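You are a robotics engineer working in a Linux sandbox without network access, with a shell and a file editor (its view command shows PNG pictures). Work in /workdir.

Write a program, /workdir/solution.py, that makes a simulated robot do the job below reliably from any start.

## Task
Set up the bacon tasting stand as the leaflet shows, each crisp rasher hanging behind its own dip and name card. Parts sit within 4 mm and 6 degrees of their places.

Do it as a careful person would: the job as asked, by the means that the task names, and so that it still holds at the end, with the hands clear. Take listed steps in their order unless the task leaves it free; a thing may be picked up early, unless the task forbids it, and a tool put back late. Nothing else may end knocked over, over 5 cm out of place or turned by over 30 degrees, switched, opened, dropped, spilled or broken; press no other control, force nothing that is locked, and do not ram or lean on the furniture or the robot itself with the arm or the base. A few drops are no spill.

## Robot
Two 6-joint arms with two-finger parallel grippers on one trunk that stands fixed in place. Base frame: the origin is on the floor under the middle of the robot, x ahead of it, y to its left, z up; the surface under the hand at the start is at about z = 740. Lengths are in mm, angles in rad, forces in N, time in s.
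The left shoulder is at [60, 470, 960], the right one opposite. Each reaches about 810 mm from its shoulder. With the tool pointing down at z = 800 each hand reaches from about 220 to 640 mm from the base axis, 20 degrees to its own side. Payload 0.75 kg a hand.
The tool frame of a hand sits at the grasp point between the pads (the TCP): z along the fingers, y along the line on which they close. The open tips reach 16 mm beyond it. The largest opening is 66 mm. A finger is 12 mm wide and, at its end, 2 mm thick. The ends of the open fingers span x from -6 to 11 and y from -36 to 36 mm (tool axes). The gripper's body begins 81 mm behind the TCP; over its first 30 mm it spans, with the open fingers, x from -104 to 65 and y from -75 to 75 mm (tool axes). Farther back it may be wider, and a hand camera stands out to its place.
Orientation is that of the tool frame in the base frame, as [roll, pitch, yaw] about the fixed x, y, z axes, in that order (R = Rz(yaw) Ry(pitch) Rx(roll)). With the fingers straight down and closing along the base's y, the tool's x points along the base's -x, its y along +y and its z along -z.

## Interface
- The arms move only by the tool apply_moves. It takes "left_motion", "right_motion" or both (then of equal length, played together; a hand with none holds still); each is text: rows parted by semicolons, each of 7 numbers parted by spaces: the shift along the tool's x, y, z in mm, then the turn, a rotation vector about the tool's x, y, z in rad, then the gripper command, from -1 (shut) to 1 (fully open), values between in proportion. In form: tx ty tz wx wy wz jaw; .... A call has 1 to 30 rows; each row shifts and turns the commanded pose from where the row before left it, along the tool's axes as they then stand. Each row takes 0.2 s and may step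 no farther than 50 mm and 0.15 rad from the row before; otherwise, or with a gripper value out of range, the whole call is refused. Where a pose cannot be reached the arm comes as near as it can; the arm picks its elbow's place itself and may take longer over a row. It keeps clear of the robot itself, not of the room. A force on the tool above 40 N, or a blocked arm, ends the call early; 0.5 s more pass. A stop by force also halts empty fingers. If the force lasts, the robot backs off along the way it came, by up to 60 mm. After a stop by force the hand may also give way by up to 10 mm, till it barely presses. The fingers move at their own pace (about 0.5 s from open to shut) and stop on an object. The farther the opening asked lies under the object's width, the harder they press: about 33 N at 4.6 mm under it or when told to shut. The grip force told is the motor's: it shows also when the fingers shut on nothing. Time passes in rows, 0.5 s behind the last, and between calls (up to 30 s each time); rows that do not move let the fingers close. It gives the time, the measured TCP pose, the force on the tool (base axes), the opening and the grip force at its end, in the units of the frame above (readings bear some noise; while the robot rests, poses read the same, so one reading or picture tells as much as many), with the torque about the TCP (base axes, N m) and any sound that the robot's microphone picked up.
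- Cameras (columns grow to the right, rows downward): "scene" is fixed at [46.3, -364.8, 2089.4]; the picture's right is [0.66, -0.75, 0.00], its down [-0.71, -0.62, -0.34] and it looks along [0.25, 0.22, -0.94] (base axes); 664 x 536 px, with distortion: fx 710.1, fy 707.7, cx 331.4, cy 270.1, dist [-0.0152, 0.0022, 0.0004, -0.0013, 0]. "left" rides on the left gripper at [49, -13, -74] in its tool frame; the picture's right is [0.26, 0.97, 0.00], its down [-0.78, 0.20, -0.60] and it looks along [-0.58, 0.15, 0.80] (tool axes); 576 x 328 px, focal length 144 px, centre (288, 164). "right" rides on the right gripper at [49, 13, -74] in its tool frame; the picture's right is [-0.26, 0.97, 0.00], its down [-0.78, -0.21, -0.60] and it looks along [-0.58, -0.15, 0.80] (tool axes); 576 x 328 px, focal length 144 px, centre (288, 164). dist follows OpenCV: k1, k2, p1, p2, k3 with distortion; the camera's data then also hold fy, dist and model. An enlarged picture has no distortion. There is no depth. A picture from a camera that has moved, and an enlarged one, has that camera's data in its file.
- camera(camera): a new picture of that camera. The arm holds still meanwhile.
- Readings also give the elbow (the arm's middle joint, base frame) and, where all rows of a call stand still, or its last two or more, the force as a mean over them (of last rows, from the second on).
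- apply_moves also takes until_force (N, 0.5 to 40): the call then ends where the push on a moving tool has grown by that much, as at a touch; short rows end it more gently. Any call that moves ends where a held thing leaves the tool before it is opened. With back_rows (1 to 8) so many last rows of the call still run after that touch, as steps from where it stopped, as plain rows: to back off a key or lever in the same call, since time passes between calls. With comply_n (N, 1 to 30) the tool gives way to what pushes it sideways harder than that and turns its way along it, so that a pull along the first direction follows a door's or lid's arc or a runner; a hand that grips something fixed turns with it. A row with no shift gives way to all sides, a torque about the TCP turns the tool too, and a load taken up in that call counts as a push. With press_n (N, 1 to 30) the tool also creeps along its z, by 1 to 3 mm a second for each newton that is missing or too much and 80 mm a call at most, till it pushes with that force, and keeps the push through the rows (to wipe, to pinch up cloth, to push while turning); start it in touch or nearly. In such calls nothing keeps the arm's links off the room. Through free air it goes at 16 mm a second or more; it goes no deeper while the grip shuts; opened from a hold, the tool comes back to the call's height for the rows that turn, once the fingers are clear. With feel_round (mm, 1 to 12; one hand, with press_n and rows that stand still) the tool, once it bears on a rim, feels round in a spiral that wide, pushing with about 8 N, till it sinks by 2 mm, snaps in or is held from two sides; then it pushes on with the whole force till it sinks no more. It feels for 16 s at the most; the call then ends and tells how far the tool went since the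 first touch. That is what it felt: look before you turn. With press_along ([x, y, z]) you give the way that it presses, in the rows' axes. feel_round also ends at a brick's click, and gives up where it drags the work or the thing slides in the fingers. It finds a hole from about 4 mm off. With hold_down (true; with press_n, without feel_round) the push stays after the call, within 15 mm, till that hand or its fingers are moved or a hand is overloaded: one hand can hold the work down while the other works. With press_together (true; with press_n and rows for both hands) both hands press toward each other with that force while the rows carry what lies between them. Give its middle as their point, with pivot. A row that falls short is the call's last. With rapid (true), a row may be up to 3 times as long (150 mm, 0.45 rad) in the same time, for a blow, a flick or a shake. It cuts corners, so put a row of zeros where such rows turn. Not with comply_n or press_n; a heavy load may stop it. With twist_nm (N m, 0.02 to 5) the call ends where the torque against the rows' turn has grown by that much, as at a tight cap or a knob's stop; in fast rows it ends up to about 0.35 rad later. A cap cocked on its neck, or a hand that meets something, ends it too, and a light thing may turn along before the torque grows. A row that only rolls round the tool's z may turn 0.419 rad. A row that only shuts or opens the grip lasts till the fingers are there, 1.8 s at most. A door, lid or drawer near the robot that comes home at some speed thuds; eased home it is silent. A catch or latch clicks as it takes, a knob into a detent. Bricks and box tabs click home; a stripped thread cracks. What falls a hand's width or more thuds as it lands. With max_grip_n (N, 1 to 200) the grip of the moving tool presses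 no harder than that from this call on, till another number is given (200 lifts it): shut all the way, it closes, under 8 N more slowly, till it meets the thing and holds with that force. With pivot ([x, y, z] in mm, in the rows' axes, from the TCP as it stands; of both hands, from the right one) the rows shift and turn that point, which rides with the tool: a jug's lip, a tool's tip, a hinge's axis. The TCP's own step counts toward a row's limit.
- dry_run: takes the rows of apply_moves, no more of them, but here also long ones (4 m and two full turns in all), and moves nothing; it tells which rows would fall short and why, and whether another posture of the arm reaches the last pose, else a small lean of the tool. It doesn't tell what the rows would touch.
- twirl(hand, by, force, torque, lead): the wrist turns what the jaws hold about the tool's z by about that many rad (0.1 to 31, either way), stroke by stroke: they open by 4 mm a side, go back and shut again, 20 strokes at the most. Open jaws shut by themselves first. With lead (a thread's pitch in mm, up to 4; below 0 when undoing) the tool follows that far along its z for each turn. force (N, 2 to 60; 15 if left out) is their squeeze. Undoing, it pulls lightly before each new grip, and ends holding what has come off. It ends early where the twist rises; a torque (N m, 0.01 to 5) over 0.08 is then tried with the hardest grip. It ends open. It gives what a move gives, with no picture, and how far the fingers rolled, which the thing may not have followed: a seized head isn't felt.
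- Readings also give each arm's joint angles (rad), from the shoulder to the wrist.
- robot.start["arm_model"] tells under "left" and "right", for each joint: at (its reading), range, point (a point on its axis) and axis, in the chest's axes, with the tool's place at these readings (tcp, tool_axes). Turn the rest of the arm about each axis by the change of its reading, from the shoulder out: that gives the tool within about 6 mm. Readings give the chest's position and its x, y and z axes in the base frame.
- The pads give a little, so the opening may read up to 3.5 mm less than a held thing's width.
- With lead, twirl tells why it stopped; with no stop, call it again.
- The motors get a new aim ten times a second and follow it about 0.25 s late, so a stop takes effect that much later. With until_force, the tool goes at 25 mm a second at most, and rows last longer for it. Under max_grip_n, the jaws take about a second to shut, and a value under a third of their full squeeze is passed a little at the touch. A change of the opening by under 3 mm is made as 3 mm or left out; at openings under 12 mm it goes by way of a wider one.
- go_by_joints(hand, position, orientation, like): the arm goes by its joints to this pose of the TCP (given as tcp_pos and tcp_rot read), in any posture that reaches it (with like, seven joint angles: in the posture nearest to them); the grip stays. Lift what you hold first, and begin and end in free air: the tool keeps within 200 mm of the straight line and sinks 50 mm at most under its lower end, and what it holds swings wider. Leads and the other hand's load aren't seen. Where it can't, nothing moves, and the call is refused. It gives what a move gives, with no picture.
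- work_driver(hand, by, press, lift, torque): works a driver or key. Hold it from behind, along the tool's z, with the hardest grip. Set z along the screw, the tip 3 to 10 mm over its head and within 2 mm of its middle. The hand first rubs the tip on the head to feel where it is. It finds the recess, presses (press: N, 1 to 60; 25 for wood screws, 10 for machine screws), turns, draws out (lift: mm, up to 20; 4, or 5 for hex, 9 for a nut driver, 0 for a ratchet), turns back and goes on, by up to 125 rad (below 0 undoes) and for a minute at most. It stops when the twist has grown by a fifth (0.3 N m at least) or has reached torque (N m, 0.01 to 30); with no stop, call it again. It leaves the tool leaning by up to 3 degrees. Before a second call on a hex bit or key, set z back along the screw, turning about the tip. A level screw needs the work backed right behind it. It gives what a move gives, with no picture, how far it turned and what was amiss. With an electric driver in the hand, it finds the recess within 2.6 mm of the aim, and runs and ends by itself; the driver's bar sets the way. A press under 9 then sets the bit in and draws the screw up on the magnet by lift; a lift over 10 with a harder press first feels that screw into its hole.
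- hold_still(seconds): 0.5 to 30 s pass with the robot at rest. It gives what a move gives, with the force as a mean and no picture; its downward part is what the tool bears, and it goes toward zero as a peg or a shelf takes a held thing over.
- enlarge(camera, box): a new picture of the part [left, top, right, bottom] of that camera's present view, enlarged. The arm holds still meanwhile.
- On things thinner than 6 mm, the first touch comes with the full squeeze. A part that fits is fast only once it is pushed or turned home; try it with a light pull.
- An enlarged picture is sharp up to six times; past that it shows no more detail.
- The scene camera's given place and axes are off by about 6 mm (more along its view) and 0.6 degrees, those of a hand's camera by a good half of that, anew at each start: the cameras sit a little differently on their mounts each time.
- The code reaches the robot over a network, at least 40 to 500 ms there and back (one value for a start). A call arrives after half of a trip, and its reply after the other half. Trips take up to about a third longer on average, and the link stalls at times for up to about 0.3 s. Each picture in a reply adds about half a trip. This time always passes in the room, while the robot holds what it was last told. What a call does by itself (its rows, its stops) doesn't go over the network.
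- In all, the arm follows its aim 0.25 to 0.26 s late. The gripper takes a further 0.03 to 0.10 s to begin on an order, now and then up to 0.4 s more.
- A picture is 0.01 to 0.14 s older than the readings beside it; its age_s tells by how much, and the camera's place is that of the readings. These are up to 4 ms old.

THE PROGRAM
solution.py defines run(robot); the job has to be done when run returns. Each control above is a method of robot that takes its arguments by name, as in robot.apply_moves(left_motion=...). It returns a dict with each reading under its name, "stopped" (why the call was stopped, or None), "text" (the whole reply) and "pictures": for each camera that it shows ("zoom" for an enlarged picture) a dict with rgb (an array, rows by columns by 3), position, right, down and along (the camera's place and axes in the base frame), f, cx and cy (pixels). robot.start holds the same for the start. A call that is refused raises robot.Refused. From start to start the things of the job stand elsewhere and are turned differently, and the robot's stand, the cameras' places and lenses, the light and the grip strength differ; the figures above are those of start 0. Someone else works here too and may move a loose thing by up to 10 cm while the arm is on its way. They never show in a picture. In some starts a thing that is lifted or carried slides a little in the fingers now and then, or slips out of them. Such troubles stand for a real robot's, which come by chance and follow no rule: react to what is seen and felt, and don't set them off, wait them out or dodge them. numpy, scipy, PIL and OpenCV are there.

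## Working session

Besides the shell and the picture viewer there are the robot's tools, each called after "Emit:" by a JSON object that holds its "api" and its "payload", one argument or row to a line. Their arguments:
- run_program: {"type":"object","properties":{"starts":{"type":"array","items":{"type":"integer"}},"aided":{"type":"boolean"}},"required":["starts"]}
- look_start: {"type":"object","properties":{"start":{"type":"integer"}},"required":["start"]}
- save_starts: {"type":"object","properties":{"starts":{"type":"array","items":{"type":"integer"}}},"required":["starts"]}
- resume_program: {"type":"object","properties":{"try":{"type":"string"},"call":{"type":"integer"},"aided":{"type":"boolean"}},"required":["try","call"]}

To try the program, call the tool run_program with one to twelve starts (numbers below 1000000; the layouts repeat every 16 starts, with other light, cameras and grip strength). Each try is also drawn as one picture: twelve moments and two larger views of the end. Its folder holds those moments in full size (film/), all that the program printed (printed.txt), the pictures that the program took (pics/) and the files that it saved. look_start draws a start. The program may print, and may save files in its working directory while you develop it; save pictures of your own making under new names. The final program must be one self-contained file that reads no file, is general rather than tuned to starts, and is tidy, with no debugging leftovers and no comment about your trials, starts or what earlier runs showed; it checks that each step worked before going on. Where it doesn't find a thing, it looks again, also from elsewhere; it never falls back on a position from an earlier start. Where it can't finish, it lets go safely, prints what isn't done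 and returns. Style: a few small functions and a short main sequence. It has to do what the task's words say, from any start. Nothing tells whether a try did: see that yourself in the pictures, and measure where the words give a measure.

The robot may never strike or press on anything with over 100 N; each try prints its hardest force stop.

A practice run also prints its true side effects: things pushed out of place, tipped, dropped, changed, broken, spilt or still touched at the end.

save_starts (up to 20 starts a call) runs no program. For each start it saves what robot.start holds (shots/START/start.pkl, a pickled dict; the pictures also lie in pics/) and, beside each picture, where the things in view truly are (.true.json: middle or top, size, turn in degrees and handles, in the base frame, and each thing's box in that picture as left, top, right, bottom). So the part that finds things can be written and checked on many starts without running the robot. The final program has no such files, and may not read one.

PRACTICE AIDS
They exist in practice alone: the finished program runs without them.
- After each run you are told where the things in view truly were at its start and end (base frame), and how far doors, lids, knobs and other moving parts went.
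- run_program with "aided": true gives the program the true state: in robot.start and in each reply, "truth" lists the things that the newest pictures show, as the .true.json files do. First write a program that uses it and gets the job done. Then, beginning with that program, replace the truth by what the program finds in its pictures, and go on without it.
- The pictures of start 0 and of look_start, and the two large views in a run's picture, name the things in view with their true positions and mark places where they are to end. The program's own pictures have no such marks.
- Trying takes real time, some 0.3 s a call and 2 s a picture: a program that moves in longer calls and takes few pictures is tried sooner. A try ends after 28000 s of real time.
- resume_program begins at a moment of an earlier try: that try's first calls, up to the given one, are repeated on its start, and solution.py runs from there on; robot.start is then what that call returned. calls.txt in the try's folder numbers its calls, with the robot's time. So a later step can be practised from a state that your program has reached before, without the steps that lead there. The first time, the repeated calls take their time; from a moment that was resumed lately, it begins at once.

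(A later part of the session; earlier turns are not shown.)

```bash
cd /workdir; cat src/e_world.py src/f_travel.py
```

```text
# ---------------------------------------------------------------- the table and what is on it

TABLE_TOP = [('table', np.eye(4), box((100, -1200, 0), (1400, 1200, TABLE)))]
TRUNK = [('trunk', np.eye(4), box((-120, -600, 780), (181, 600, 843)))]
RESTING, SEATED = (.5, .5, 3, 5, 5, 2), (1.5, 1.5, 1.5, 2.5, 2.5, 1)
RAIL_Z = SOCKET_Z + SHOULDER


class World:
    def __init__(self, robot):
        self.robot, self.arms = robot, [Arm(robot, 'left'), Arm(robot, 'right')]
        self.scene_lens = robot.start['pictures']['scene']
        self.scene_pose = matrix_of(self.scene_lens)
        self.fixtures = [Thing(kind) for kind in (STAND, LEAFLET, HOLDER, BLOCK, RACK)]
        self.stand, self.leaflet, holder, block, rack = self.fixtures
        self.rail = Thing(RAIL, goal=at(0, SOCKET_Y, RAIL_Z))
        cups, cards, rashers = ([Thing(kind, flavour, at(x, y, z)) for flavour, x in COLUMNS.items()] for kind, y, z in
                                ((CUP, WELL_Y, WELL_Z), (CARD, SLOT_Y, BOARD), (RASHER, SOCKET_Y, RAIL_Z + 12)))
        self.posts = posts = [Thing(POST, label, at(x, SOCKET_Y, SOCKET_Z)) for label, x in zip(('first', 'second'), SOCKETS)]
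        self.steps = [cups, cards, posts, [self.rail], rashers]
        self.parts = sum(self.steps, [])
        self.things = self.fixtures + self.parts
        self.stores = {CARD: [(holder, at(0, y, 12)) for y in HOLDER_SLOTS], POST: [(block, at(x, 0, 4)) for x in (-27, 27)],
                       RASHER: [(rack, at(x, 0, 116)) for x in (-93, -31, 31, 93)]}
        for step in (cards, posts, rashers):
            for part, seat in zip(step, self.stores[step[0].kind]):
                part.support, part.T, part.lost = *seat, step is not posts

    def bodies(self, *but):
        return TRUNK + [body for thing in self.things if thing.known and thing not in but for body in thing.bodies()]

    def obstacles(self, *but):
        return Bodies(self.bodies(*but) + TABLE_TOP)

    def shift(self, thing, T):
        """Gives a thing a new pose; what it bears goes along."""
        for part, seat in self.riders(thing):
            self.shift(part, T @ seat)
        thing.T = T

    def goal_seat(self, part):
        """The part's place as (support, pose on it)."""
        if part.kind is RASHER:
            return self.rail, at(carry(inv(self.rail.T) @ self.stand.T, part.goal[:3, 3])[0], 0, 12)
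        return self.stand, part.goal

    def free_seats(self, kind):
        """The places that are made for this kind of part and hold none."""
        ready = kind is not RASHER or self.is_placed(self.rail, 8)
        seats = [self.goal_seat(part) for part in self.parts if part.kind is kind and ready] + self.stores.get(kind, [])
        return [(support, seat) for support, seat in seats if support.known and not any(
            part.known and part.kind is kind and norm((part.T - support.T @ seat)[:3, 3]) < 20 for part in self.parts)]

    def is_placed(self, part, within=3.0):
        off = inv(self.stand.T @ part.goal) @ part.T
        square = not part.kind.period or abs(np.sin(yaw_of(off))) < 5 * DEG
        return part.known and self.stand.known and norm(off[:3, 3]) < within and lean_of(off) < 5 * DEG and square

    def riders(self, thing):
        """The parts that a thing bears, each with its pose on it."""
        return [(part, inv(thing.T) @ part.T) for part in self.parts if part.support is thing]

    def look(self, arm, points=None):
        picture = arm.snap(points)
        return View(picture, arm.tool @ arm.mount, fingers(arm.tool, arm.gap), self.bodies())

    def overview(self):
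        """The scene camera's view, put together from four enlarged quarters."""
        height, width = self.scene_lens['rgb'].shape[:2]
        rgb, first = np.zeros((2 * height, 2 * width, 3), np.uint8), None
        for x, y in grid((0, width), (0, height)).astype(int).tolist():
            tile = self.robot.enlarge(camera='scene', box=[x // 2, y // 2, (x + width) // 2, (y + height) // 2])['pictures']['zoom']
            first = first or tile
            s = first['f'] / tile['f']
            shift = [first[c] - .5 - s * (tile[c] - .5) - corner for c, corner in (('cx', x), ('cy', y))]
            rgb[y:y + height, x:x + width] = cv2.warpAffine(tile['rgb'], np.c_[s * np.eye(2), shift], (width, height),
                                                            flags=cv2.INTER_CUBIC, borderMode=cv2.BORDER_REPLICATE)
        return View(dict(first, rgb=rgb), self.scene_pose, bodies=self.bodies())


def discord(view, thing, T):
    """How far the colour at pose T is from that of the thing's flavour."""
    return norm(view.tint(thing, T) - thing.kind.palette[thing.label]) if thing.kind.palette else 0.0


def recheck(world, view, thing):
    """Renews the pose of a thing on the table if its place is in view; it is lost if it is not there."""
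    if len(view.edges(thing, thing.T)) > 0.4 * len(thing.kind.seen_from(view.T[:3, 3], thing.T)):
        found = fit([view], thing, levelled(thing.T), RESTING, 4)
        thing.lost = found.share < 0.5 or norm((found.T - thing.T)[:2, 3]) > 6 or discord(view, thing, found.T) > 0.35
        world.shift(thing, found.T)


def appraise(world, view, thing, T):
    """Fits a thing on the table and then what it bears; the share is for them all."""
    riders = world.riders(thing)
    view.bodies = Bodies(view.hands + world.bodies() + [body for part, seat in riders for body in part.bodies(T @ seat)])
    found = fit([view], thing, T, RESTING, 4)
    borne = [fit([view], part, found.T @ seat, SEATED, 3).share for part, seat in riders]
    return replace(found, share=(2 * found.share + np.mean(borne or found.share)) / 3)


def spot(world, view, things):
    """Looks in a view for lost things of one kind, in the seats for them and on the table."""
    first, kind, finds = things[0], things[0].kind, []
    view.bodies = Bodies(view.hands + world.bodies())
    tries = [(fit([view], first, support.T @ seat, SEATED, 3), support) for support, seat in world.free_seats(kind)]
    if kind.sketch:
        places = on_table(view, kind.sketched(world.riders(first)), Bodies(world.bodies()), 6 + 2 * len(things))
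        tries += [(appraise(world, view, first, nearby(view, kind.sketched(), T, 5 * kind.sketch[0])), None) for T in places]
    for found, support in sorted(tries, key=lambda tried: -tried[0].share):
        if found.share > (0.52 if kind.sketch else 0.35) and all(norm((found.T - T)[:3, 3]) > 20 for T, _ in finds):
            finds.append((found.T, support))
    finds = finds[:None if kind.palette else len(things)]
    costs = np.array([[discord(view, thing, T) + 0.1 * (support is not thing.support) for T, support in finds] for thing in things])
    for i, j in zip(*linear_sum_assignment(np.minimum(costs, 0.4))):
        if costs[i, j] < 0.4:
            world.shift(things[i], finds[j][0])
            things[i].support, things[i].lost = finds[j][1], False


def survey(world, view, things):
    """Checks that what stood on the table is still there, and looks for what is lost."""
    for thing in things:
        if thing.known and not thing.support:
            recheck(world, view, thing)
    for kind in dict.fromkeys(thing.kind for thing in things):
        wanted = [thing for thing in things if thing.kind is kind and thing.lost]
        if wanted:
            spot(world, view, wanted)


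# ---------------------------------------------------------------- getting about

CRUISE = TABLE + 240


def raised(arm, T, z):
    return arm.within_reach(at(0, 0, z - T[2, 3]) @ T) if z > T[2, 3] else T


def route(world, arm, goal):
    """The lowest safe way to a pose: up, round the shoulder and down. An empty hand keeps above all parts."""
    obstacles, start = world.obstacles(arm.load), arm.tool

    def room(T):
        return Bodies(arm.bodies(T, arm.opening) + (arm.load.bodies(T @ arm.held) if arm.load else [])).gap(obstacles)
    lowest = min(start[2, 3], goal[2, 3]) + 8 if arm.load else CRUISE
    for z in np.arange(lowest, 1160, 12):
        up, over = raised(arm, start, z), raised(arm, goal, z)
        arc = arm.arc(up, over)
        if all(room(T) > min(22, norm((T - start)[:3, 3]) / 3, norm((T - goal)[:3, 3]) / 3) and arm.strain(T) < 0.12 for T in arc):
            return line(start, up, 25) + arc + line(over, goal, 25)
    raise Trouble('the %s arm has no free way' % arm.side)


def park(world, arm):
    if norm((arm.tool - arm.parked)[:3, 3]) > 60:
        arm.follow(route(world, arm, arm.parked))


def travel(world, arm, goal):
    for other in world.arms:
        if other is not arm:
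            park(world, other)
    arm.follow(route(world, arm, goal))


def clear_view(world):
    for arm in world.arms:
        park(world, arm)
    return world.overview()


def look_round(world, things):
    """Surveys with the scene camera, and with the hands' cameras while something is missing."""
    survey(world, clear_view(world), things)
    for swing, arm in itertools.product((0.1, 0.5, 0.9), world.arms):
        if not all(thing.known for thing in things):
            travel(world, arm, arm.unpolar([-arm.sign * swing, 330, 70, 0, 0, -0.3]))
            survey(world, world.look(arm), [thing for thing in things if not thing.known])


# ---------------------------------------------------------------- calibration

LOOSE = (5, 5, 5, 30, 30, 30)
STAND_HALVES = [grid((0, x), (-95, 95), (0, 36)) for x in (-200, 200)]


def viewpoints(world, arm, count=8):
    """Poses from which the hand's camera sees the stand well, as unlike one another as can be; the highest first."""
    swing, obstacles, good = arm.polar(world.stand.T)[0], world.obstacles(), []
    view, rim = View(arm.lens, arm.mount, fingers(np.eye(4), 66)), carry(world.stand.T, STAND_FACE[:, :3])
    for p in np.random.default_rng(0).uniform([swing - .5, 260, -100, -1.4, -.5, -.7], [swing + .5, 680, 40, 1.4, .5, .3], (1500, 6)):
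        T = arm.unpolar(p)
        if arm.strain(T) < -0.1:
            good.append((view.shows(carry(inv(T), rim)).mean() / norm((T @ arm.mount - world.stand.T)[:3, 3]) ** 1.5, T, arm.angles_at(T)))
    good = [found for found in sorted(good, key=lambda found: -found[0])[:len(good) // 3] if Bodies(arm.bodies(found[1], 66)).gap(obstacles) > 40]
    picks = sorted(good, key=lambda found: -found[1][2, 3])[:1]
    while 0 < len(picks) < count:
        picks.append(max(good, key=lambda found: min(norm(found[2] - pick[2]) for pick in picks)))
    return [T for _, T, _ in picks]


def lock_on(view, stand):
    """The stand's pose in a view from a camera that may be aimed some degrees amiss."""
    found = fit([view], stand, stand.T, LOOSE, 8)
    if found.share < 0.8:
        poses = [view.T @ pose(turn(aim)) @ inv(view.T) @ stand.T for aim in grid(*[spread(6, 3) * DEG] * 3)]
        likely = search(view, STAND, poses, grid(spread(32, 4), spread(32, 4), [0]), 3)[:6]
        found = best_of([found] + [fit([view], stand, T, LOOSE, 10) for T in likely])
    return found.T


def sighting(views, thing, T, predict):
    """The weighted misfit of predict(x), a thing's pose from the camera, to what the views show; none if they show little."""
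    found = fit(views, thing, T, LOOSE, 4)
    doubt = inv(found.certainty + 1e-6 * np.eye(6)) + np.diag([.1 * DEG] * 3 + [.4] * 3) ** 2
    back, weight = inv(found.T) @ views[0].T, inv(np.linalg.cholesky(doubt))
    return [lambda x: weight @ untwist(back @ predict(x))] * int(found.share > 0.6)


def calibrate(world):
    """Fits the stand's pose, the cameras' true places and the joints' zero errors to looks at the stand."""
    doubt = np.r_[.02, 15, 15, [.01] * 3, 6, 6, 10, ([.03] * 6 + [.006] * 3 + [4] * 3) * 2]
    x, scene, rough = 0 * doubt, clear_view(world), levelled(world.stand.T)

    def stand(x):
        return rough @ at(x[1], x[2], 0, x[0])

    def look_at_stand(arm, own):
        T = lock_on(world.look(arm), world.stand)
        views, q = [world.look(arm, carry(T, half)) for half in STAND_HALVES], arm.q
        return sighting(views, world.stand, T, lambda x: inv(arm.pose_at(q + x[own][:6]) @ arm.given_mount @ twist(x[own][6:])) @ stand(x))

    def look_at_fingers(arm, own):
        view = world.look(arm, carry(arm.tool, grid((-20, 20), (-55, 55), (-20, 20))))
        return sighting([view], GRIPPER, arm.tool, lambda x: inv(arm.given_mount @ twist(x[own][6:])))
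    misfits = sighting([scene], world.stand, world.stand.T, lambda x: inv(scene.T @ twist(x[3:9])) @ stand(x))
    for arm, own in zip(world.arms, (slice(9, 21), slice(21, 33))):
        misfits, good = misfits + look_at_fingers(arm, own), 0
        for T in viewpoints(world, arm):
            travel(world, arm, T)
            fresh = look_at_stand(arm, own)
            misfits, good = misfits + fresh, good + len(fresh)
            x = least_squares(lambda x: np.concatenate([x / doubt] + [misfit(x) for misfit in misfits]), x,
                              x_scale=doubt, loss='soft_l1', f_scale=2, max_nfev=10).x
            arm.zeros, arm.mount = x[own][:6], arm.given_mount @ twist(x[own][6:])
            world.stand.T = stand(x)
        if good < 4:
            raise Trouble('the %s camera does not find the stand' % arm.side)
    world.scene_pose = scene.T @ twist(x[3:9])
    for thing in world.things[1:]:
        if not thing.support:
            world.shift(thing, levelled(world.scene_pose @ inv(scene.T) @ thing.T))
```

```bash
cd /workdir; cat src/g_plan.py src/h_work.py; cat dev/trailer.py dev/only.py
```

```text
# ---------------------------------------------------------------- planning

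@dataclass
class Stance:
    """How an arm stands to a seat when it takes a part from it or puts one in."""
    arm: Arm
    support: Thing               # None for the table
    seat: np.ndarray             # on the support
    posture: np.ndarray          # the part's turn and lean in the seat
    grasp: np.ndarray            # the tool's pose on the part
    way: np.ndarray              # the shift that lifts the part clear
    cost: float = 0

    @property
    def place(self):
        return self.support.T @ self.seat if self.support else self.seat

    @property
    def tool(self):
        return self.place @ self.posture @ self.grasp

    def above(self, height):
        """The tool's pose at this height on the way out."""
        return at(*self.way * height / self.way[2]) @ self.tool


def hover(stance, part, T):
    """The pose above tool pose T at which the open fingers are clear of the part."""
    return raised(stance.arm, T, stance.place[2, 3] + part.kind.top + 20 - TIP[2] * T[2, 2])


def clearance(stance, part, obstacles, neighbours):
    """The least room for the open hand on its way to the seat, and for the part on its way out."""
    T, bodies = stance.tool, stance.arm.bodies
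    way_in = [T] + line(T, hover(stance, part, T), 40)
    room = min(Bodies(bodies(U, 66 if U is way_in[-1] else part.kind.opening)).gap(obstacles) for U in way_in)
    for U in map(stance.above, (part.kind.lift / 2, part.kind.lift) if room > 0 else ()):
        room = min(room, Bodies(bodies(U, part.kind.width)).gap(obstacles), Bodies(part.bodies(U @ inv(stance.grasp))).gap(neighbours))
    return room


def stances(arm, kind, support, seat, grasp, putting):
    """All stances within the arm's reach for one grasp, the easiest first."""
    (x, z, tilt), found = grasp, []
    G, pivot = at(x, 0, z) @ pose(ry(-tilt * DEG) @ DOWN) @ at(*-TIP), at(0, 0, min(z, 0) if putting else z)
    for yaw, lean, slope in grid(np.arange(0, 360, kind.period or 15) * DEG, kind.leans[putting], kind.slopes):
        stance = Stance(arm, support, seat, at(yaw=yaw) @ pivot @ twist([lean * DEG, 0, 0, 0, 0, 0]) @ inv(pivot), G, None)
        stance.way = rz(yaw_of(stance.place) + yaw) @ [slope, 0, 1] * kind.lift
        T = stance.tool
        strain = max(arm.strain(T), arm.strain(stance.above(kind.lift)))
        if strain < 0:
            stance.cost = abs(tilt - kind.grasps[0][2]) / 30 + abs(lean) / 3 - 3 * slope + abs(arm.polar(T)[3]) / 2 + 8 * max(strain + .25, 0)
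            found.append(stance)
    return sorted(found, key=lambda stance: stance.cost)


class Planner:
    """Finds the legs, each a (take, put) of stances, that bring a part to a seat."""

    def __init__(self, world, part):
        self.world, self.part, self.obstacles, self.known = world, part, world.obstacles(part), {}

    def stance(self, arm, seat, grasp, putting):
        key = arm, seat[0], seat[1].tobytes(), grasp, putting
            best, neighbours = None, None
            for stance in stances(arm, self.part.kind, *seat, grasp, putting):
                if best and stance.cost > best.cost:
                    break
                neighbours = neighbours or Bodies(self.world.bodies(self.part, seat[0], *self.world.posts * (self.part.kind is RAIL)))
                room = clearance(stance, self.part, self.obstacles, neighbours)
                stance.cost += max(6 - room, 0) / 4
                if room > 1.2 and not (best and best.cost < stance.cost):
                    best = stance
            self.known[key] = best

    def leg(self, source, target):
        """The cheapest (cost, take, put) from one seat to another."""
        legs = [(np.inf, None, None)]
        for arm, grasp in itertools.product(self.world.arms, self.part.kind.grasps):
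            take = self.stance(arm, source, grasp, False)
            put = take and self.stance(arm, target, grasp, True)
            if put:
                legs.append((2 + take.cost + put.cost, take, put))
        return min(legs, key=lambda leg: leg[0])

    def stations(self):
        """Seats where the part may rest while the other hand comes, the most central first."""
        world, kind = self.world, self.part.kind
        spare = {CUP: [(None, at(x, y, TABLE)) for x, y in grid(np.arange(230, 560, 30), spread(150, 30))]
                 + [(world.stand, at(x, 50, BOARD)) for x in spread(120, 30)],
                 RAIL: [(None, at(x, y, TABLE, np.pi / 2)) for x, y in grid(np.arange(220, 400, 30), spread(100, 50))],
                 RASHER: [(world.rail, at(x, 0, 12)) for x in spread(130, 20)]}.get(kind, [])
        found = []
        for support, seat in spare + world.free_seats(kind):
            T = support.T @ seat if support else seat
            if Bodies(self.part.bodies(T)).gap(Bodies(world.bodies(self.part, support))) > 10:
                found.append((max(norm(T[:2, 3] - arm.shoulder[:2]) for arm in world.arms), support, seat))
        return [(support, seat) for _, support, seat in sorted(found, key=lambda station: station[0])[:12]]

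    def first_leg(self):
        part = self.part
        source, target = (part.support, inv(part.support.T) @ part.T if part.support else part.T), self.world.goal_seat(part)
        best = self.leg(source, target)
        for station in self.stations() if best[0] > 7 else []:
            onward = self.leg(station, target)[0]
            if onward < best[0]:
                cost, take, put = self.leg(source, station)
                best = min(best, (cost + onward, take, put), key=lambda leg: leg[0])
        if best[1] is None:
            raise Trouble('no hand can bring %s to its place' % part)
        return best[1:]


# ---------------------------------------------------------------- taking and putting

def close_views(world, arm, part, *poses):
    """The hand camera's whole view, and an enlarged one of the part at these poses."""
    points = np.vstack([carry(T, part.kind.corners) + shift for T in poses for shift in np.vstack([np.eye(3), -np.eye(3)]) * 10])
    return [world.look(arm), world.look(arm, points)]


def refit(world, views, thing, near):
    """Renews the pose of a thing and of what bears it, best at the point near; what is not there is lost."""
    if thing.support:
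        refit(world, views, thing.support, near)
    T, doubt = (thing.T, SEATED) if thing.support else (levelled(thing.T, thing.T[2, 3]), RESTING)
    found = fit(views, thing, T, doubt, 3, pose(T[:3, :3], near))
    if found.share < 0.8:
        found = best_of([found, fit(views, thing, nearby(views[0], thing.kind, T, 12), doubt, 3, pose(T[:3, :3], near))])
    if found.share < 0.45:
        thing.lost = True
        raise Trouble('%s is not where it was' % thing)
    world.shift(thing, found.T)


def inspect(world, arm, part):
    """Looks at a part from close by and renews its pose."""
    refit(world, close_views(world, arm, part, part.T), part, part.T[:3, 3])


def check_hold(arm, views):
    """Finds how the part lies in the fingers."""
    part = arm.load
    found = fit(views, part, arm.tool @ arm.held, (1, 4, 1, 3, .7, 3), 5, arm.tool @ at(*TIP))
    if found.share < 0.35 or abs(arm.gap + 1 - part.kind.width) > 4.5:
        part.lost, arm.load = True, None
        raise Trouble('%s is not in the fingers' % part)
    part.T, arm.held = found.T, inv(arm.tool) @ found.T


def take(world, part, stance):
    arm, kind, expected = stance.arm, part.kind, stance.place
    arm.opening = 66
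    travel(world, arm, hover(stance, part, stance.tool))
    inspect(world, arm, part)
    if world.is_placed(part):
        return
    heading = yaw_of(part.T if kind.period else expected)
    stance = replace(stance, support=None, seat=at(*part.T[:3, 3], heading))
    if norm((stance.place - expected)[:3, 3]) > 15 or arm.strain(stance.tool) > 0.03:
        raise Trouble('%s has moved' % part)
    arm.opening = kind.opening
    arm.move(hover(stance, part, stance.tool))
    arm.move(stance.tool)
    arm.settle(stance.tool, 1.0)
    arm.grip(0, kind.force)
    arm.load, arm.held, part.support = part, inv(stance.grasp), None
    arm.move(stance.above(kind.lift), 6)
    check_hold(arm, [world.look(arm, carry(part.T, kind.corners))])


def insert(world, stance):
    """Aims the held part at its seat and leads it into the mouth; tells whether it went in."""
    arm, part = stance.arm, stance.arm.load
    views = close_views(world, arm, part, part.T, stance.place)
    check_hold(arm, views)
    if stance.support:
        refit(world, views, stance.support, stance.place[:3, 3])
    stance.grasp = inv(arm.held)
    mouth, inside = stance.above(part.kind.depth + 4), stance.above(part.kind.depth - 6)
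    arm.move(mouth, 6)
    arm.settle(mouth, 0.8, arm.held[:3, 3])
    arm.move(inside, 3, learn=False)
    return arm.miss(inside, arm.held[:3, 3])[2] < 3.5


def put(world, part, stance):
    arm, kind = stance.arm, part.kind
    stance.grasp = inv(arm.held)
    travel(world, arm, stance.above(kind.lift))
    for _ in range(4):
        if insert(world, stance):
            break
        arm.move(stance.above(kind.lift), 6)
    else:
        raise Trouble('%s does not go into its seat' % part)
    arm.move(stance.tool, 4, learn=False)
    arm.load, part.T, part.support = None, stance.place, stance.support
    arm.grip(kind.opening)
    arm.move(hover(stance, part, stance.tool))
    arm.grip(66)
    inspect(world, arm, part)


def bring(world, part):
    """Brings a part to its place, by way of a resting place where one hand cannot."""
    for _ in range(3):
        if not part.known:
            raise Trouble('%s is not in sight' % part)
        source, target = Planner(world, part).first_leg()
        take(world, part, source)
        if source.arm.load:
            source.arm.origin = source
            put(world, part, target)
        if world.is_placed(part):
            return
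    raise Trouble('%s does not stay in its place' % part)


def let_go(world):
    """Frees the hands; what one holds goes back where it came from."""
    for arm in world.arms:
        if arm.load:
            try:
                put(world, arm.load, arm.origin)
            except Trouble as trouble:
                print(trouble)
        if arm.load:
            arm.load.lost, arm.load = True, None
        if arm.opening == 0:
            arm.grip(min(arm.gap + 20, 66))


def do_step(world, step):
    """Brings each part of a step, the farthest first; one that gives trouble waits till the others are done."""
    queue = sorted(step, key=lambda part: -norm((world.stand.T @ part.goal - part.T)[:2, 3]))
    for _ in range(len(step) + 6):
        part = queue.pop(0)
        try:
            bring(world, part)
        except Trouble as trouble:
            print(trouble)
            queue.append(part)
            let_go(world)
            look_round(world, world.things)
        if not queue:
            return
    raise Trouble('gave up on ' + ', '.join(map(str, queue)))


def run(robot):
    world = World(robot)
    try:
        survey(world, clear_view(world), world.things)
        if not world.stand.known:
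            raise Trouble('the stand is not in sight')
        calibrate(world)
        look_round(world, world.things)
        for step in world.steps:
            do_step(world, step)
        clear_view(world)
    except Trouble as trouble:
        print(trouble)
    undone = [str(part) for part in world.parts if not world.is_placed(part)]
    print('not done: ' + ', '.join(undone) if undone else 'the stand is set up')


# ======== development trailer
import pickle, time, builtins, traceback, os
np.set_printoptions(precision=1, suppress=True, linewidth=200)
DEV = dict(t=0, truth={}, n=0, calls=0, log=open('dev.txt', 'w'), cpu=time.process_time(), world=None)
TRUE_NAMES = {CUP: dict(maple='mustard cup', pepper='barbecue sauce cup', chilli='ketchup cup', herb='herb dip cup'),
              CARD: {f: f + ' name card' for f in COLUMNS}, RASHER: {f: 'crisp %s rasher' % f for f in COLUMNS},
              STAND: {'': 'walnut tasting stand'}, RAIL: {'': 'bacon rail'}}
def say(*a):
    builtins.print('%6.1f #%d' % (DEV['t'], DEV['calls']), *a, file=DEV['log'], flush=True)
def print(*a):
    say('PRINT', *a); builtins.print('%.0f' % DEV['t'], *a)
def truth_of(thing):
    c = [t for t in DEV['truth'].get('all', []) if t['name'] == TRUE_NAMES.get(thing.kind, {}).get(thing.label) or (thing.kind is POST and 'post' in t['name'])]
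    if not c: return ''
    mid = carry(thing.T, (thing.kind.corners[1:].min(0) + thing.kind.corners[1:].max(0)) / 2)
    t = min(c, key=lambda t: norm(mid - t['centre']))
    return 'est-true %s yaw %.1f tilt %s' % (mid - t['centre'], (yaw_of(thing.T) / DEG - t['yaw'] + 90) % 180 - 90 if thing.kind.period else 0, t.get('tilt'))
class Spy:
    def __init__(s, robot): s.r = robot; s.start = robot.start; s.Refused = robot.Refused
    def __getattr__(s, name):
        def call(**k):
            r = getattr(s.r, name)(**k); DEV['calls'] += 1
            DEV['t'] = r.get('time_s', DEV['t'])
            if r.get('truth'): DEV['truth']['all'] = r['truth']
            odd = [l for l in r['text'].split('\n') if l.split(':')[0].split('_')[0] not in ('time', 'left', 'right', 'chest position', 'chest axes')] if name == 'apply_moves' else []
            odd = [l[:200] for l in odd if any(w in l.lower() for w in ('sound', 'short', 'stop', 'thud', 'click', 'crack', 'slip', 'left the'))]
            if odd or r.get('stopped'): say('REPLY', r.get('stopped'), odd)
            return r
        return call
def dev_picture(views, things, tag):
    ims = []
    for v in views:
        im = (255 * (np.clip(v.rgb, 0, 255) / 255) ** .65).astype(np.uint8); k = 1.5 if im.shape[1] < 700 else 1
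        im = cv2.resize(im, None, fx=k, fy=k, interpolation=cv2.INTER_CUBIC)
        for thing in things:
            E = v.edges(thing, thing.T)
            if len(E):
                u, _ = v.normals(E, thing.T); m, n, f = v.match(E, thing.T, 2)
                for a, b, c in zip(u, m, f): cv2.circle(im, tuple((((a + .5) * k - .5) * 16).astype(int)), 16, (0, 255, 0) if c and norm(a - b) < 1.2 else (255, 0, 255), -1, cv2.LINE_AA, 4)
        ims.append(im)
    DEV['n'] += 1; name = 'v%03d_%s' % (DEV['n'], tag.replace('the ', '').replace(' ', '_'))
    cv2.imwrite(name + '.jpg', np.hstack(ims)[:, :, ::-1], [1, 85])
    w = DEV['world']
    pickle.dump(dict(views=[dict(rgb=cv2.imencode('.png', v.raw)[1], f=v.f, cx=v.centre[0] + .5, cy=v.centre[1] + .5, T=v.T, hands=getattr(v, 'handpose', None)) for v in views],
                     things=[(t.kind.name, t.label, t.T, t.known, w.things.index(t.support) if t.support else None) for t in w.things], truth=DEV['truth'].get('all')), open(name + '.pkl', 'wb'))
    return name
_init = View.__init__
def _view_init(s, picture, *a, **k): _init(s, picture, *a, **k); s.raw = picture['rgb']
View.__init__ = _view_init
_look = World.look
def _wlook(s, arm, *a):
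    v = _look(s, arm, *a); v.handpose = (arm.tool, arm.gap); DEV['views'] = (DEV.get('views', []) + [v])[-2:]; return v
World.look = _wlook
_fit = fit
def fit(views, thing, T, doubt, reach, about=None):
    r = _fit(views, thing, T, doubt, reach, about); share, U = r.share, r.T
    if DEV.get('verbose'):
        ref = T if about is None else about; d = inv(ref) @ U @ inv(T) @ ref
        say('     fit %s %.2f' % (thing, share), d[:3, 3], rotvec(d[:3, :3]) / DEG)
    return r
def traced(name, before=None, after=None, verbose=False):
    f = globals()[name]
    def g(*a, **k):
        if before: before(*a)
        old = DEV.get('verbose'); DEV['verbose'] = verbose or old; r = None
        try:
            r = f(*a, **k); return r
        finally:
            DEV['verbose'] = old
            if after:
                try: after(r, *a)
                except Exception: say(traceback.format_exc())
    globals()[name] = g
def off(w, part):
    d = inv(w.stand.T @ part.goal) @ part.T; return 'off %s lean %.1f' % (d[:3, 3], lean_of(d) / DEG)
def desc(s): return '%s tilt %.0f lean %.0f slope %.1f cost %.1f at %s on %s' % (s.arm.side, np.arccos(-s.grasp[2, 2]) / DEG, lean_of(s.posture) / DEG, norm(s.way[:2]) / s.way[2], s.cost, s.place[:3, 3], s.support)
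traced('inspect', None, lambda r, w, arm, p: say('  inspect', p, dev_picture(DEV['views'], [p] + [p.support] * bool(p.support), 'inspect ' + str(p)), truth_of(p), off(w, p)), True)
def _hold_before(arm, views): DEV['held'] = arm.load
traced('check_hold', _hold_before, lambda r, arm, views: say('  hold gap %.1f' % arm.gap, truth_of(DEV['held']), dev_picture(views, [DEV['held']], 'hold ' + str(DEV['held'])) if len(views) == 1 or not arm.load else ''), True)
def _refit_after(r, w, views, thing, near):
    load = [a.load for a in w.arms if a.load]
    if load and thing.kind is not load[0].kind: say('  aim', truth_of(thing), dev_picture(views, load + [thing], 'aim ' + str(load[0])))
traced('refit', None, _refit_after, True)
traced('insert', None, lambda r, w, s: say('  insert', r))
traced('take', lambda w, p, s: say('TAKE', p, desc(s), 'cpu %.0f' % time.process_time()))
traced('put', lambda w, p, s: say('PUT', p, desc(s)))
traced('survey', None, lambda r, w, v, things: say('SURVEY', dev_picture([v], [t for t in things if t.known], 'survey'), 'lost', [str(t) for t in things if not t.known], *['\n      %s %s' % (t, truth_of(t)) for t in things if t.known and t.kind in (STAND, RAIL, CUP)]))
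traced('calibrate', None, lambda r, w: say('CALIBRATED', *[(a.zeros / DEG, rotvec((inv(a.given_mount) @ a.mount)[:3, :3]) / DEG, (inv(a.given_mount) @ a.mount)[:3, 3]) for a in w.arms], truth_of(w.stand)))
_sighting = sighting
DEV['sight'] = []
def sighting(views, thing, T, predict):
    f = _fit(views, thing, T, LOOSE, 4); old = thing.T; thing.T = f.T; d = inv(old) @ f.T
    say('  cal %s %.2f' % (thing, f.share), d[:3, 3], rotvec(d[:3, :3]) / DEG, 'cam', views[0].T[:3, 3], 'f', [round(v.f) for v in views], dev_picture(views, [thing], 'cal') if DEV.get('calpics') else ''); thing.T = old
    DEV['sight'].append((thing.kind.name, f.share, inv(views[0].T) @ f.T, f.certainty, [(a.q, a.given_mount) for a in DEV['world'].arms], views[0].T))
    return _sighting(views, thing, T, predict)
_learn = Arm.learn
DEV['servo'] = []
_follow = Arm.follow
def _afollow(s, poses, learn=True):
    rec = dict(side=s.side, t=DEV['t'], start=s.q.copy(), want=s.angles_at(poses[-1]) - s.zeros, lag=s.lag.copy(), load=str(s.load), learn=learn, n=len(poses), before=s.angles_at(s.command))
    _follow(s, poses, learn); rec.update(q=s.q.copy(), cmd=s.angles_at(s.command), aim=s.aim, way=s.way); DEV['servo'].append(rec)
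Arm.follow = _afollow
_move = Arm.move
def _amove(s, T, *a, **k):
    try: _move(s, T, *a, **k)
    finally: say('       move z %.0f miss' % T[2, 3], s.miss(T, s.held[:3, 3] if s.load else TIP), rotvec(s.tool[:3, :3] @ T[:3, :3].T) / DEG, 'strain %.2f' % s.strain(T))
Arm.move = _amove
_winit = World.__init__
def _world_init(s, robot): _winit(s, robot); DEV['world'] = s
World.__init__ = _world_init
_run = run
def run(robot):
    try: _run(Spy(robot))
    except Exception as e: print(repr(e) if 'enough' in repr(e) else traceback.format_exc()[-700:])
    pickle.dump(dict(servo=DEV['servo'], sight=DEV['sight'], truth=DEV['truth'].get('all')), open('log.pkl', 'wb'))
    say('END cpu %.0f' % time.process_time())

DEV['calpics']=True;DEV['troubles']=0
_let=let_go
def let_go(w):
    DEV['troubles']+=1
    if DEV['troubles']>2:raise RuntimeError('enough')
    _let(w)
_do=do_step
def do_step(w,step):
    if step[0].kind in (CUP,CARD):_do(w,step)
```

```bash
cd /workdir; ls runs; ls runs/020_start0 | head -100; cat dev/lib.py; cat dev/util.py; cat dev/cal10.py
```

```text
002_start1
003_start0
004_start0
005_start0
005_start13
006_start10
006_start5
007_start10
008_start10
009_start10
010_start10
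011_start10
012_start10
013_start0
013_start13
014_start0
015_start0
016_start0
017_start1
017_start10
017_start11
017_start12
017_start2
017_start3
017_start4
017_start5
017_start6
017_start7
017_start8
017_start9
019_start0
019_start5
020_start0
020_start1
020_start10
020_start3
020_start5
020_start8
calls.txt
dev.txt
film
film.png
log.pkl
pics
printed.txt
solution.py
v001_survey.jpg
v001_survey.pkl
v002_cal.jpg
v002_cal.pkl
v003_cal.jpg
v003_cal.pkl
v004_cal.jpg
v004_cal.pkl
v005_cal.jpg
v005_cal.pkl
v006_cal.jpg
v006_cal.pkl
v007_cal.jpg
v007_cal.pkl
v008_cal.jpg
v008_cal.pkl
v009_cal.jpg
v009_cal.pkl
v010_cal.jpg
v010_cal.pkl
v011_cal.jpg
v011_cal.pkl
v012_cal.jpg
v012_cal.pkl
v013_cal.jpg
v013_cal.pkl
v014_cal.jpg
v014_cal.pkl
v015_cal.jpg
v015_cal.pkl
v016_cal.jpg
v016_cal.pkl
v017_cal.jpg
v017_cal.pkl
v018_cal.jpg
v018_cal.pkl
v019_cal.jpg
v019_cal.pkl
v020_cal.jpg
v020_cal.pkl
v021_survey.jpg
v021_survey.pkl
v022_inspect_herb_cup.jpg
v022_inspect_herb_cup.pkl
v023_hold_herb_cup.jpg
v023_hold_herb_cup.pkl
v024_aim_herb_cup.jpg
v024_aim_herb_cup.pkl
v025_aim_herb_cup.jpg
v025_aim_herb_cup.pkl
v026_inspect_herb_cup.jpg
v026_inspect_herb_cup.pkl
v027_inspect_herb_cup.jpg
v027_inspect_herb_cup.pkl
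v028_hold_herb_cup.jpg
v028_hold_herb_cup.pkl
v029_aim_herb_cup.jpg
v029_aim_herb_cup.pkl
v030_inspect_herb_cup.jpg
v030_inspect_herb_cup.pkl
v031_inspect_chilli_cup.jpg
v031_inspect_chilli_cup.pkl
v032_hold_chilli_cup.jpg
v032_hold_chilli_cup.pkl
v033_aim_chilli_cup.jpg
v033_aim_chilli_cup.pkl
v034_inspect_chilli_cup.jpg
v034_inspect_chilli_cup.pkl
v035_inspect_pepper_cup.jpg
v035_inspect_pepper_cup.pkl
v036_hold_pepper_cup.jpg
v036_hold_pepper_cup.pkl
v037_aim_pepper_cup.jpg
v037_aim_pepper_cup.pkl
v038_aim_pepper_cup.jpg
v038_aim_pepper_cup.pkl
v039_inspect_pepper_cup.jpg
v039_inspect_pepper_cup.pkl
v040_inspect_maple_cup.jpg
v040_inspect_maple_cup.pkl
v041_hold_maple_cup.jpg
v041_hold_maple_cup.pkl
v042_aim_maple_cup.jpg
v042_aim_maple_cup.pkl
v043_inspect_maple_cup.jpg
v043_inspect_maple_cup.pkl
v044_inspect_herb_card.jpg
v044_inspect_herb_card.pkl
v045_hold_herb_card.jpg
v045_hold_herb_card.pkl
v046_aim_herb_card.jpg
v046_aim_herb_card.pkl
# the program's parts, for offline work
import glob,time
from util import *
exec(''.join(open(f).read() for f in sorted(glob.glob('/workdir/src/[a-z]_*.py'))))
def overlay(view,thing,T,im=None,reach=2):
    im=gam(np.clip(view.rgb,0,255)) if im is None else im
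    E=view.edges(thing,T)
    if len(E):
        u,_=view.normals(E,T);m,n,f=view.match(E,T,reach)
        for a,b,c in zip(u,m,f):cv2.circle(im,tuple((a*16).astype(int)),14,(0,255,0) if c and norm(a-b)<1.2 else (255,0,255),-1,cv2.LINE_AA,4)
    return im
def crop(view,thing,T,size=(400,300),reach=2,label=''):
    E=np.vstack(thing.kind.edges(carry(inv(T),view.T[:3,3])));u=view.pixels(carry(T,E[:,:3]));u=np.clip(u,0,view.rgb.shape[1::-1])
    c=(u.min(0)+u.max(0))/2;s=min(np.array(size)/(np.ptp(u,axis=0)*1.2+20));A=np.array([[s,0,size[0]/2-s*c[0]],[0,s,size[1]/2-s*c[1]]])
    im=cv2.warpAffine(gam(np.clip(view.rgb,0,255)),A,size,flags=cv2.INTER_CUBIC);E=view.edges(thing,T)
    if len(E):
        u,_=view.normals(E,T);m,n,f=view.match(E,T,reach)
        for a,b,k in zip(u,m,f):cv2.circle(im,tuple(((a*s+A[:,2])*16).astype(int)),16,(0,255,0) if k and norm(a-b)<1.2 else (255,0,255),-1,cv2.LINE_AA,4)
    cv2.putText(im,label,(4,16),0,.5,(255,255,0),1,cv2.LINE_AA);return im
KINDS={k.name:k for k in (STAND,LEAFLET,RACK,HOLDER,BLOCK,CUP,CARD,POST,RAIL,RASHER)}
def saved(run,n):
    f=glob.glob(f'/workdir/runs/{run}/v{n:03d}_*.pkl')[0];d=pickle.load(open(f,'rb'));things=[]
    for name,label,T,known,sup in d['things']:
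        t=Thing(KINDS[name],label);t.T,t.lost=T,not known;things.append(t)
    for t,x in zip(things,d['things']):t.support=None if x[4] is None else things[x[4]]
    B=TRUNK+[b for t in things if t.known for b in t.bodies()]
    views=[View(dict(v,rgb=cv2.imdecode(v['rgb'],1)),v['T'],fingers(*v['hands']) if v['hands'] else [],B) for v in d['views']]
    return views,things,d['truth']
def show(views,things,name='a',k=1.5):
    ims=[]
    for v in views:
        im=cv2.resize(gam(np.clip(v.rgb,0,255)),None,fx=k,fy=k,interpolation=cv2.INTER_CUBIC)
        for thing in things:
            E=v.edges(thing,thing.T)
            if len(E):
                u,_=v.normals(E,thing.T);m,n,f=v.match(E,thing.T,2)
                for a,b,c in zip(u,m,f):cv2.circle(im,tuple((((a+.5)*k-.5)*16).astype(int)),16,(0,255,0) if c and norm(a-b)<1.2 else (255,0,255),-1,cv2.LINE_AA,4)
        ims.append(im)
    if name:sheet(ims,2,name)
    return ims
import pickle,cv2,numpy as np
np.set_printoptions(precision=2,suppress=True,linewidth=170)
def load(d): return pickle.load(open(f'/workdir/runs/{d}/log.pkl','rb'))
def sheet(ims,cols,name='a',scale=1):
    h=max(i.shape[0] for i in ims);w=max(i.shape[1] for i in ims)
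    n=(len(ims)+cols-1)//cols
    S=np.zeros((n*h,cols*w,3),np.uint8)
    for k,i in enumerate(ims):
        S[k//cols*h:k//cols*h+i.shape[0],k%cols*w:k%cols*w+i.shape[1]]=i
    if scale!=1:S=cv2.resize(S,None,fx=scale,fy=scale,interpolation=cv2.INTER_AREA if scale<1 else cv2.INTER_CUBIC)
    cv2.imwrite(f'/workdir/tmp/{name}.png',S[:,:,::-1])
def gam(i,g=0.65): return (255*(i/255.)**g).astype(np.uint8)
def proj(p,P):
    d=np.atleast_2d(P)-p['position'];z=d@p['along']
    return np.stack([d@p['right']/z*p['f']+p['cx'],d@p['down']/z*p['f']+p['cy']],1)
def ray(p,uv):
    uv=np.atleast_2d(uv).astype(float)
    return p['along']+np.outer((uv[:,0]-p['cx'])/p['f'],p['right'])+np.outer((uv[:,1]-p['cy'])/p['f'],p['down'])
def onz(p,uv,z):
    d=ray(p,uv);return p['position']+d*((z-p['position'][2])/d[:,2])[:,None]
def rect(p,c,yaw,z,xr,yr,s,grid=10):
    y=np.radians(yaw);ex=np.array([np.cos(y),np.sin(y),0]);ey=np.array([-np.sin(y),np.cos(y),0])
    X,Y=np.meshgrid(np.arange(xr[0],xr[1],1/s),np.arange(yr[1],yr[0],-1/s))
    P=np.array([c[0],c[1],z])+X.reshape(-1,1)*ex+Y.reshape(-1,1)*ey
    uv=proj(p,P).astype(np.float32).reshape(*X.shape,2)
    im=gam(cv2.remap(p['rgb'],uv[...,0],uv[...,1],cv2.INTER_CUBIC))
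    if grid:
        for x in range(int(np.ceil(xr[0]/grid))*grid,xr[1],grid):
            for yy in range(int(np.ceil(yr[0]/grid))*grid,yr[1],grid):
                cv2.circle(im,(int((x-xr[0])*s),int((yr[1]-yy)*s)),1,(0,255,255) if x and yy else (255,0,255),-1)
    return im
import cal7
from cal7 import *
src=open('cal8.py').read();exec(src[src.index('def torques'):src.index('MODELS')])
def fw(q,roll=0,L=(0,0,0,0)):
    upper = rz(q[0]) @ ry(q[1])@rz(roll);fore = upper @ ry(q[2]);tool = fore @ rz(q[3]) @ ry(q[4]) @ rz(q[5])
    return pose(tool, upper @ (UPPER_ARM+[L[0],0,L[1]]) + (FOREARM+L[2]) * fore[:, 2] + (HAND+L[3]) * tool[:, 2])
B=lambda a,p:SH[a]@pose(turn([*p[:2],0]))
t=[.007]*2
t=t+[2.5]*3
Bs=lambda a,p:B(a,p)@at(*p[2:5])
MODELS={'shift':(t,lambda a,q,p:Bs(a,p)@forward(q)),
'off':(t+[1.5]*3,lambda a,q,p:Bs(a,p)@forward(q)@at(*p[5:])),
'len':(t+[1.5]*4,lambda a,q,p:Bs(a,p)@fw(q,0,p[5:])),
'gain':(t+[.005]*6,lambda a,q,p:Bs(a,p)@forward(q+(q-[0,.4,1.5,0,1,0])*p[5:])),
'grav':(t+[.005]*4,lambda a,q,p:Bs(a,p)@forward(q+torques(q)*np.r_[0,p[5:],0])),
}
bad={0:[],5:[0,6,16],1:[],10:[0],8:[0],3:[4]}
for name,(extra,f) in MODELS.items():
    cal7.model=f;msg=''
    for k in bad:
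        S,out=data('020_start%d'%k)
        out=[o for i,o in enumerate(out) if i not in bad[k]]
        x,E,c,n=solve(S,out,extra)
        sc=np.where(np.array(extra)<1,DEG,1)
        msg+='\n  %d cost %.0f gauge %.1f %s'%(k,c,x[0]/DEG,x[1:3])+'  '+str(x[15:3+n]/sc)+str(x[15+n:]/sc)
        if name=='shift' and k==1:
            for o,(e,w) in zip(out,E):print(o[0][:3],o[1],'%.2f'%o[2],e[:3]/DEG,e[3:],'chi %.1f'%norm(w),o[5])
    print(name,msg)
```

```bash
cd /workdir; cat runs/020_start0/dev.txt | cut -c1-220 | sed -n 1,400p | grep -v "fit the" | tail -130
```

```text
 628.1 #290 PRINT the right arm was stopped: stopped in row 4 (right hand): the force on the tool passed its limit at 40 N (the readings are from after the stop); the commanded pose is now the measured one
 628.1 #290 PUT the herb card right tilt 0 lean 0 slope 0.0 cost 0.7 at [347.2  27.1 761.5] on the stand
 630.6 #291 REPLY None ['stops so far: 1, the hardest at 40 N']
 630.6 #293   hold gap 0.7 est-true [ 6.6  4.4 -8.3] yaw -3.1 tilt 10 
 630.6 #293   aim est-true [21.5 21.9  0.2] yaw -5.2 tilt 0 v050_aim_herb_card
 630.6 #293   insert None
 630.6 #293 PRINT the stand is not where it was
 633.5 #294 REPLY None ['stops so far: 1, the hardest at 40 N']
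 640.3 #295 REPLY None ['stops so far: 1, the hardest at 40 N']
 647.0 #296 REPLY None ['stops so far: 1, the hardest at 40 N']
 648.1 #297 REPLY None ['stops so far: 1, the hardest at 40 N']
 648.1 #301 SURVEY v051_survey lost ['the herb card'] 
      the stand est-true [9.  1.8 0.2] yaw 0.5 tilt 0 
      the maple cup est-true [7.4 0.7 1. ] yaw 0.0 tilt 0 
      the pepper cup est-true [8.2 1.6 0.8] yaw 0.0 tilt 0 
      the chilli cup est-true [9.3 0.7 0.6] yaw 0.0 tilt 0 
      the herb cup est-true [9.6 1.7 1.1] yaw 0.0 tilt 0 
      the rail est-true [ 8.7  0.1 -0.4] yaw 0.3 tilt 0
 662.9 #302 REPLY None ['stops so far: 1, the hardest at 40 N']
 662.9 #303 SURVEY v052_survey lost ['the herb card']
 669.7 #304 REPLY None ['stops so far: 1, the hardest at 40 N']
 675.9 #305 REPLY None ['stops so far: 1, the hardest at 40 N']
 675.9 #306 SURVEY v053_survey lost ['the herb card']
 682.4 #307 REPLY None ['stops so far: 1, the hardest at 40 N']
 689.1 #308 REPLY None ['stops so far: 1, the hardest at 40 N']
 690.2 #309 REPLY None ['stops so far: 1, the hardest at 40 N']
 690.2 #310 SURVEY v054_survey lost ['the herb card']
 697.4 #311 REPLY None ['stops so far: 1, the hardest at 40 N']
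 698.5 #312 REPLY None ['stops so far: 1, the hardest at 40 N']
 705.2 #313 REPLY None ['stops so far: 1, the hardest at 40 N']
 706.4 #314 REPLY None ['stops so far: 1, the hardest at 40 N']
 706.4 #315 SURVEY v055_survey lost ['the herb card']
 713.5 #316 REPLY None ['stops so far: 1, the hardest at 40 N']
 714.7 #317 REPLY None ['stops so far: 1, the hardest at 40 N']
 721.4 #318 REPLY None ['stops so far: 1, the hardest at 40 N']
 723.3 #319 REPLY None ['stops so far: 1, the hardest at 40 N']
 723.3 #320 SURVEY v056_survey lost ['the herb card']
 730.5 #321 REPLY None ['stops so far: 1, the hardest at 40 N']
 732.6 #322 REPLY None ['stops so far: 1, the hardest at 40 N']
 739.3 #323 REPLY None ['stops so far: 1, the hardest at 40 N']
 741.4 #324 REPLY None ['stops so far: 1, the hardest at 40 N']
 741.4 #325 SURVEY v057_survey lost []
 741.4 #325 TAKE the chilli card left tilt 35 lean 0 slope 0.0 cost 1.5 at [439.9 191.1 751.2] on the card holder cpu 73
 748.7 #326 REPLY None ['stops so far: 1, the hardest at 40 N']
 750.8 #327 REPLY None ['stops so far: 1, the hardest at 40 N']
 757.6 #328 REPLY None ['stops so far: 1, the hardest at 40 N']
 762.1 #329 REPLY None ['stops so far: 1, the hardest at 40 N']
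 762.1 #331   inspect the chilli card v058_inspect_chilli_card est-true [ 4.9 -3.   0.9] yaw 4.6 tilt 0 off [-315.   144.    -9.1] lean 1.4
 764.6 #332 REPLY None ['stops so far: 1, the hardest at 40 N']
 764.6 #332        move z 830 miss [ 1.1  2.1 -1.5] [ 0.7 -0.  -0.2] strain -0.28
 766.7 #333 REPLY None ['stops so far: 1, the hardest at 40 N']
 766.7 #333        move z 798 miss [ 1.3 -1.   2.2] [-0.3  0.  -0.1] strain -0.24
 768.4 #334 REPLY None ['stops so far: 1, the hardest at 40 N']
 768.4 #334        move z 798 miss [0.5 1.3 0.4] [0.1 0.  0.2] strain -0.24
 770.2 #335 REPLY None ['stops so far: 1, the hardest at 40 N']
 770.2 #335        move z 798 miss [ 5.4 -2.5  4.5] [-0.5 -0.8 -0.2] strain -0.24
 772.1 #336 REPLY None ['stops so far: 1, the hardest at 40 N']
 772.1 #336        move z 798 miss [-0.9  1.3 -0.9] [ 0.2  0.1 -0.1] strain -0.24
 773.8 #337 REPLY None ['stops so far: 1, the hardest at 40 N']
 773.8 #337        move z 798 miss [ 3.2 -1.5  1.9] [-0.2 -0.5  0.1] strain -0.24
 775.5 #338 REPLY None ['stops so far: 1, the hardest at 40 N']
 777.8 #339 REPLY None ['stops so far: 1, the hardest at 40 N']
 777.8 #339        move z 822 miss [-3.7 -0.1 -2.6] [ 0.1  0.3 -0.5] strain -0.27
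 777.8 #340   hold gap 0.7 est-true [ 5.  -1.5  2.9] yaw 0.5 tilt 1 v059_hold_chilli_card
 777.8 #340 PUT the chilli card left tilt 35 lean 0 slope 0.0 cost 1.8 at [ 354.5 -148.9  762.2] on the stand
 783.3 #341 REPLY None ['stops so far: 1, the hardest at 40 N']
 783.3 #343   hold gap 0.7 est-true [ 5.3 -0.1 -0.3] yaw -1.3 tilt 4 
 783.3 #343   aim est-true [ 7.8  1.8 -1.3] yaw 0.9 tilt 0 v060_aim_chilli_card
 786.0 #344 REPLY None ['stops so far: 1, the hardest at 40 N']
 786.0 #344        move z 819 miss [ 0.8  3.8 -7.7] [ 0.7  0.2 -0.1] strain -0.19
 788.2 #345 REPLY None ['stops so far: 1, the hardest at 40 N']
 788.2 #345        move z 819 miss [-0.1 -1.4  0.3] [-0.2  0.  -0.3] strain -0.19
 790.0 #346 REPLY None ['stops so far: 1, the hardest at 40 N']
 790.0 #346        move z 819 miss [-0.9  0.2  1. ] [-0.1 -0.1 -0.2] strain -0.19
 791.7 #347 REPLY None ['stops so far: 1, the hardest at 40 N']
 791.7 #347        move z 819 miss [-1.3  0.6  2.1] [ 0.4  0.1 -0.5] strain -0.19
 793.4 #348 REPLY None ['stops so far: 1, the hardest at 40 N']
 793.4 #348        move z 819 miss [-1.1 -1.   0.9] [-0.3  0.1 -0.2] strain -0.19
 795.7 #349 REPLY None ['stops so far: 1, the hardest at 40 N']
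 795.7 #349        move z 809 miss [ 0.5 -3.6 10.5] [-0.9 -0.4 -0.1] strain -0.18
 795.7 #349   insert False
 797.6 #350 REPLY None ['stops so far: 1, the hardest at 40 N']
 797.6 #350        move z 829 miss [-1.7 -0.7 -0.1] [-0.1 -0.  -0.2] strain -0.21
 797.6 #352   hold gap 0.7 est-true [ 5.9 -1.1 -0.4] yaw -0.6 tilt 4 
 797.6 #352   aim est-true [5.  0.4 0.1] yaw 0.5 tilt 0 v061_aim_chilli_card
 800.4 #353 REPLY None ['stops so far: 1, the hardest at 40 N']
 800.4 #353        move z 821 miss [0.5 0.6 2.2] [ 0.2 -0.  -0.1] strain -0.16
 802.2 #354 REPLY None ['stops so far: 1, the hardest at 40 N']
 802.2 #354        move z 821 miss [ 1.1 -0.1  1. ] [-0.  -0.2 -0. ] strain -0.16
 803.9 #355 REPLY None ['stops so far: 1, the hardest at 40 N']
 803.9 #355        move z 821 miss [0.8 0.2 0.8] [-0.1 -0.3 -0. ] strain -0.16
 805.6 #356 REPLY None ['stops so far: 1, the hardest at 40 N']
 805.6 #356        move z 821 miss [ 0.4 -0.5 -0.1] [-0.2 -0.1  0.1] strain -0.16
 807.9 #357 REPLY None ['stops so far: 1, the hardest at 40 N']
 807.9 #357        move z 811 miss [-1.  -1.5  1.2] [-0.2 -0.1 -0.2] strain -0.15
 807.9 #357   insert True
 809.9 #358 REPLY None ['stops so far: 1, the hardest at 40 N']
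 809.9 #358        move z 808 miss [-0.8 -1.8  1.9] [-0.2 -0.1 -0.2] strain -0.14
 811.6 #359 REPLY None ['stops so far: 1, the hardest at 40 N']
 813.7 #360 REPLY None ['stops so far: 1, the hardest at 40 N']
 813.7 #360        move z 839 miss [-2.6  0.4 -3.7] [ 0.3  0.3 -0.2] strain -0.19
 815.4 #361 REPLY None ['stops so far: 1, the hardest at 40 N']
 815.4 #363   inspect the chilli card v062_inspect_chilli_card est-true [ 3.2 -0.8 -0. ] yaw -4.9 tilt 3 off [ 0.4 -2.8 -0.7] lean 1.1
 815.4 #363 TAKE the chilli card right tilt 0 lean 0 slope 0.0 cost 0.4 at [ 347.4 -151.1  762. ] on the stand cpu 75
 823.3 #364 REPLY None ['stops so far: 1, the hardest at 40 N']
 830.0 #365 REPLY None ['stops so far: 1, the hardest at 40 N']
 833.9 #366 REPLY None ['stops so far: 1, the hardest at 40 N']
 840.7 #367 REPLY None ['stops so far: 1, the hardest at 40 N']
 845.4 #368 REPLY None ['stops so far: 1, the hardest at 40 N']
 845.4 #370   inspect the chilli card v063_inspect_chilli_card est-true [10.7  1.8 -0.5] yaw 3.3 tilt 3 off [ 1.4  1.1 -0.2] lean 4.8
 845.4 #370 TAKE the pepper card left tilt 15 lean 0 slope 0.0 cost 0.8 at [391.4 178.9 752.2] on the card holder cpu 76
 853.0 #371 REPLY None ['stops so far: 1, the hardest at 40 N']
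 857.5 #372 REPLY None ['stops so far: 1, the hardest at 40 N']
 864.4 #373 REPLY None ['stops so far: 1, the hardest at 40 N']
 868.7 #374 REPLY None ['stops so far: 1, the hardest at 40 N']
 868.7 #376   inspect the pepper card v064_inspect_pepper_card est-true [4.4 1.1 1.4] yaw -1.7 tilt 0 off [-236.4   95.6   -6.7] lean 0.8
 871.4 #377 REPLY None ['stops so far: 1, the hardest at 40 N']
 871.4 #377        move z 833 miss [ 1.6 -2.8  1.3] [ 0.  -0.3 -0.3] strain -0.43
 873.5 #378 REPLY None ['stops so far: 1, the hardest at 40 N']
 873.5 #378        move z 800 miss [ 2.   1.6 -0.3] [ 0.2 -0.1 -0.4] strain -0.34
 875.2 #379 REPLY None ['stops so far: 1, the hardest at 40 N']
 875.2 #379        move z 800 miss [ 3.5 -0.5  1.4] [-0.2 -0.6  0.2] strain -0.34
 877.1 #380 REPLY None ['stops so far: 1, the hardest at 40 N']
 877.1 #380        move z 800 miss [2.  0.8 0.6] [ 0.1 -0.3  0.2] strain -0.34
 878.8 #381 REPLY None ['stops so far: 1, the hardest at 40 N']
 878.8 #381        move z 800 miss [-0.1  1.  -1.3] [ 0.2  0.1 -0.2] strain -0.34
 880.6 #382 REPLY None ['stops so far: 1, the hardest at 40 N']
 880.6 #382        move z 800 miss [ 1.3 -0.6  1. ] [-0.3 -0.3  0.2] strain -0.34
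 882.3 #383 REPLY None ['stops so far: 1, the hardest at 40 N']
 884.6 #384 REPLY None ['stops so far: 1, the hardest at 40 N']
```

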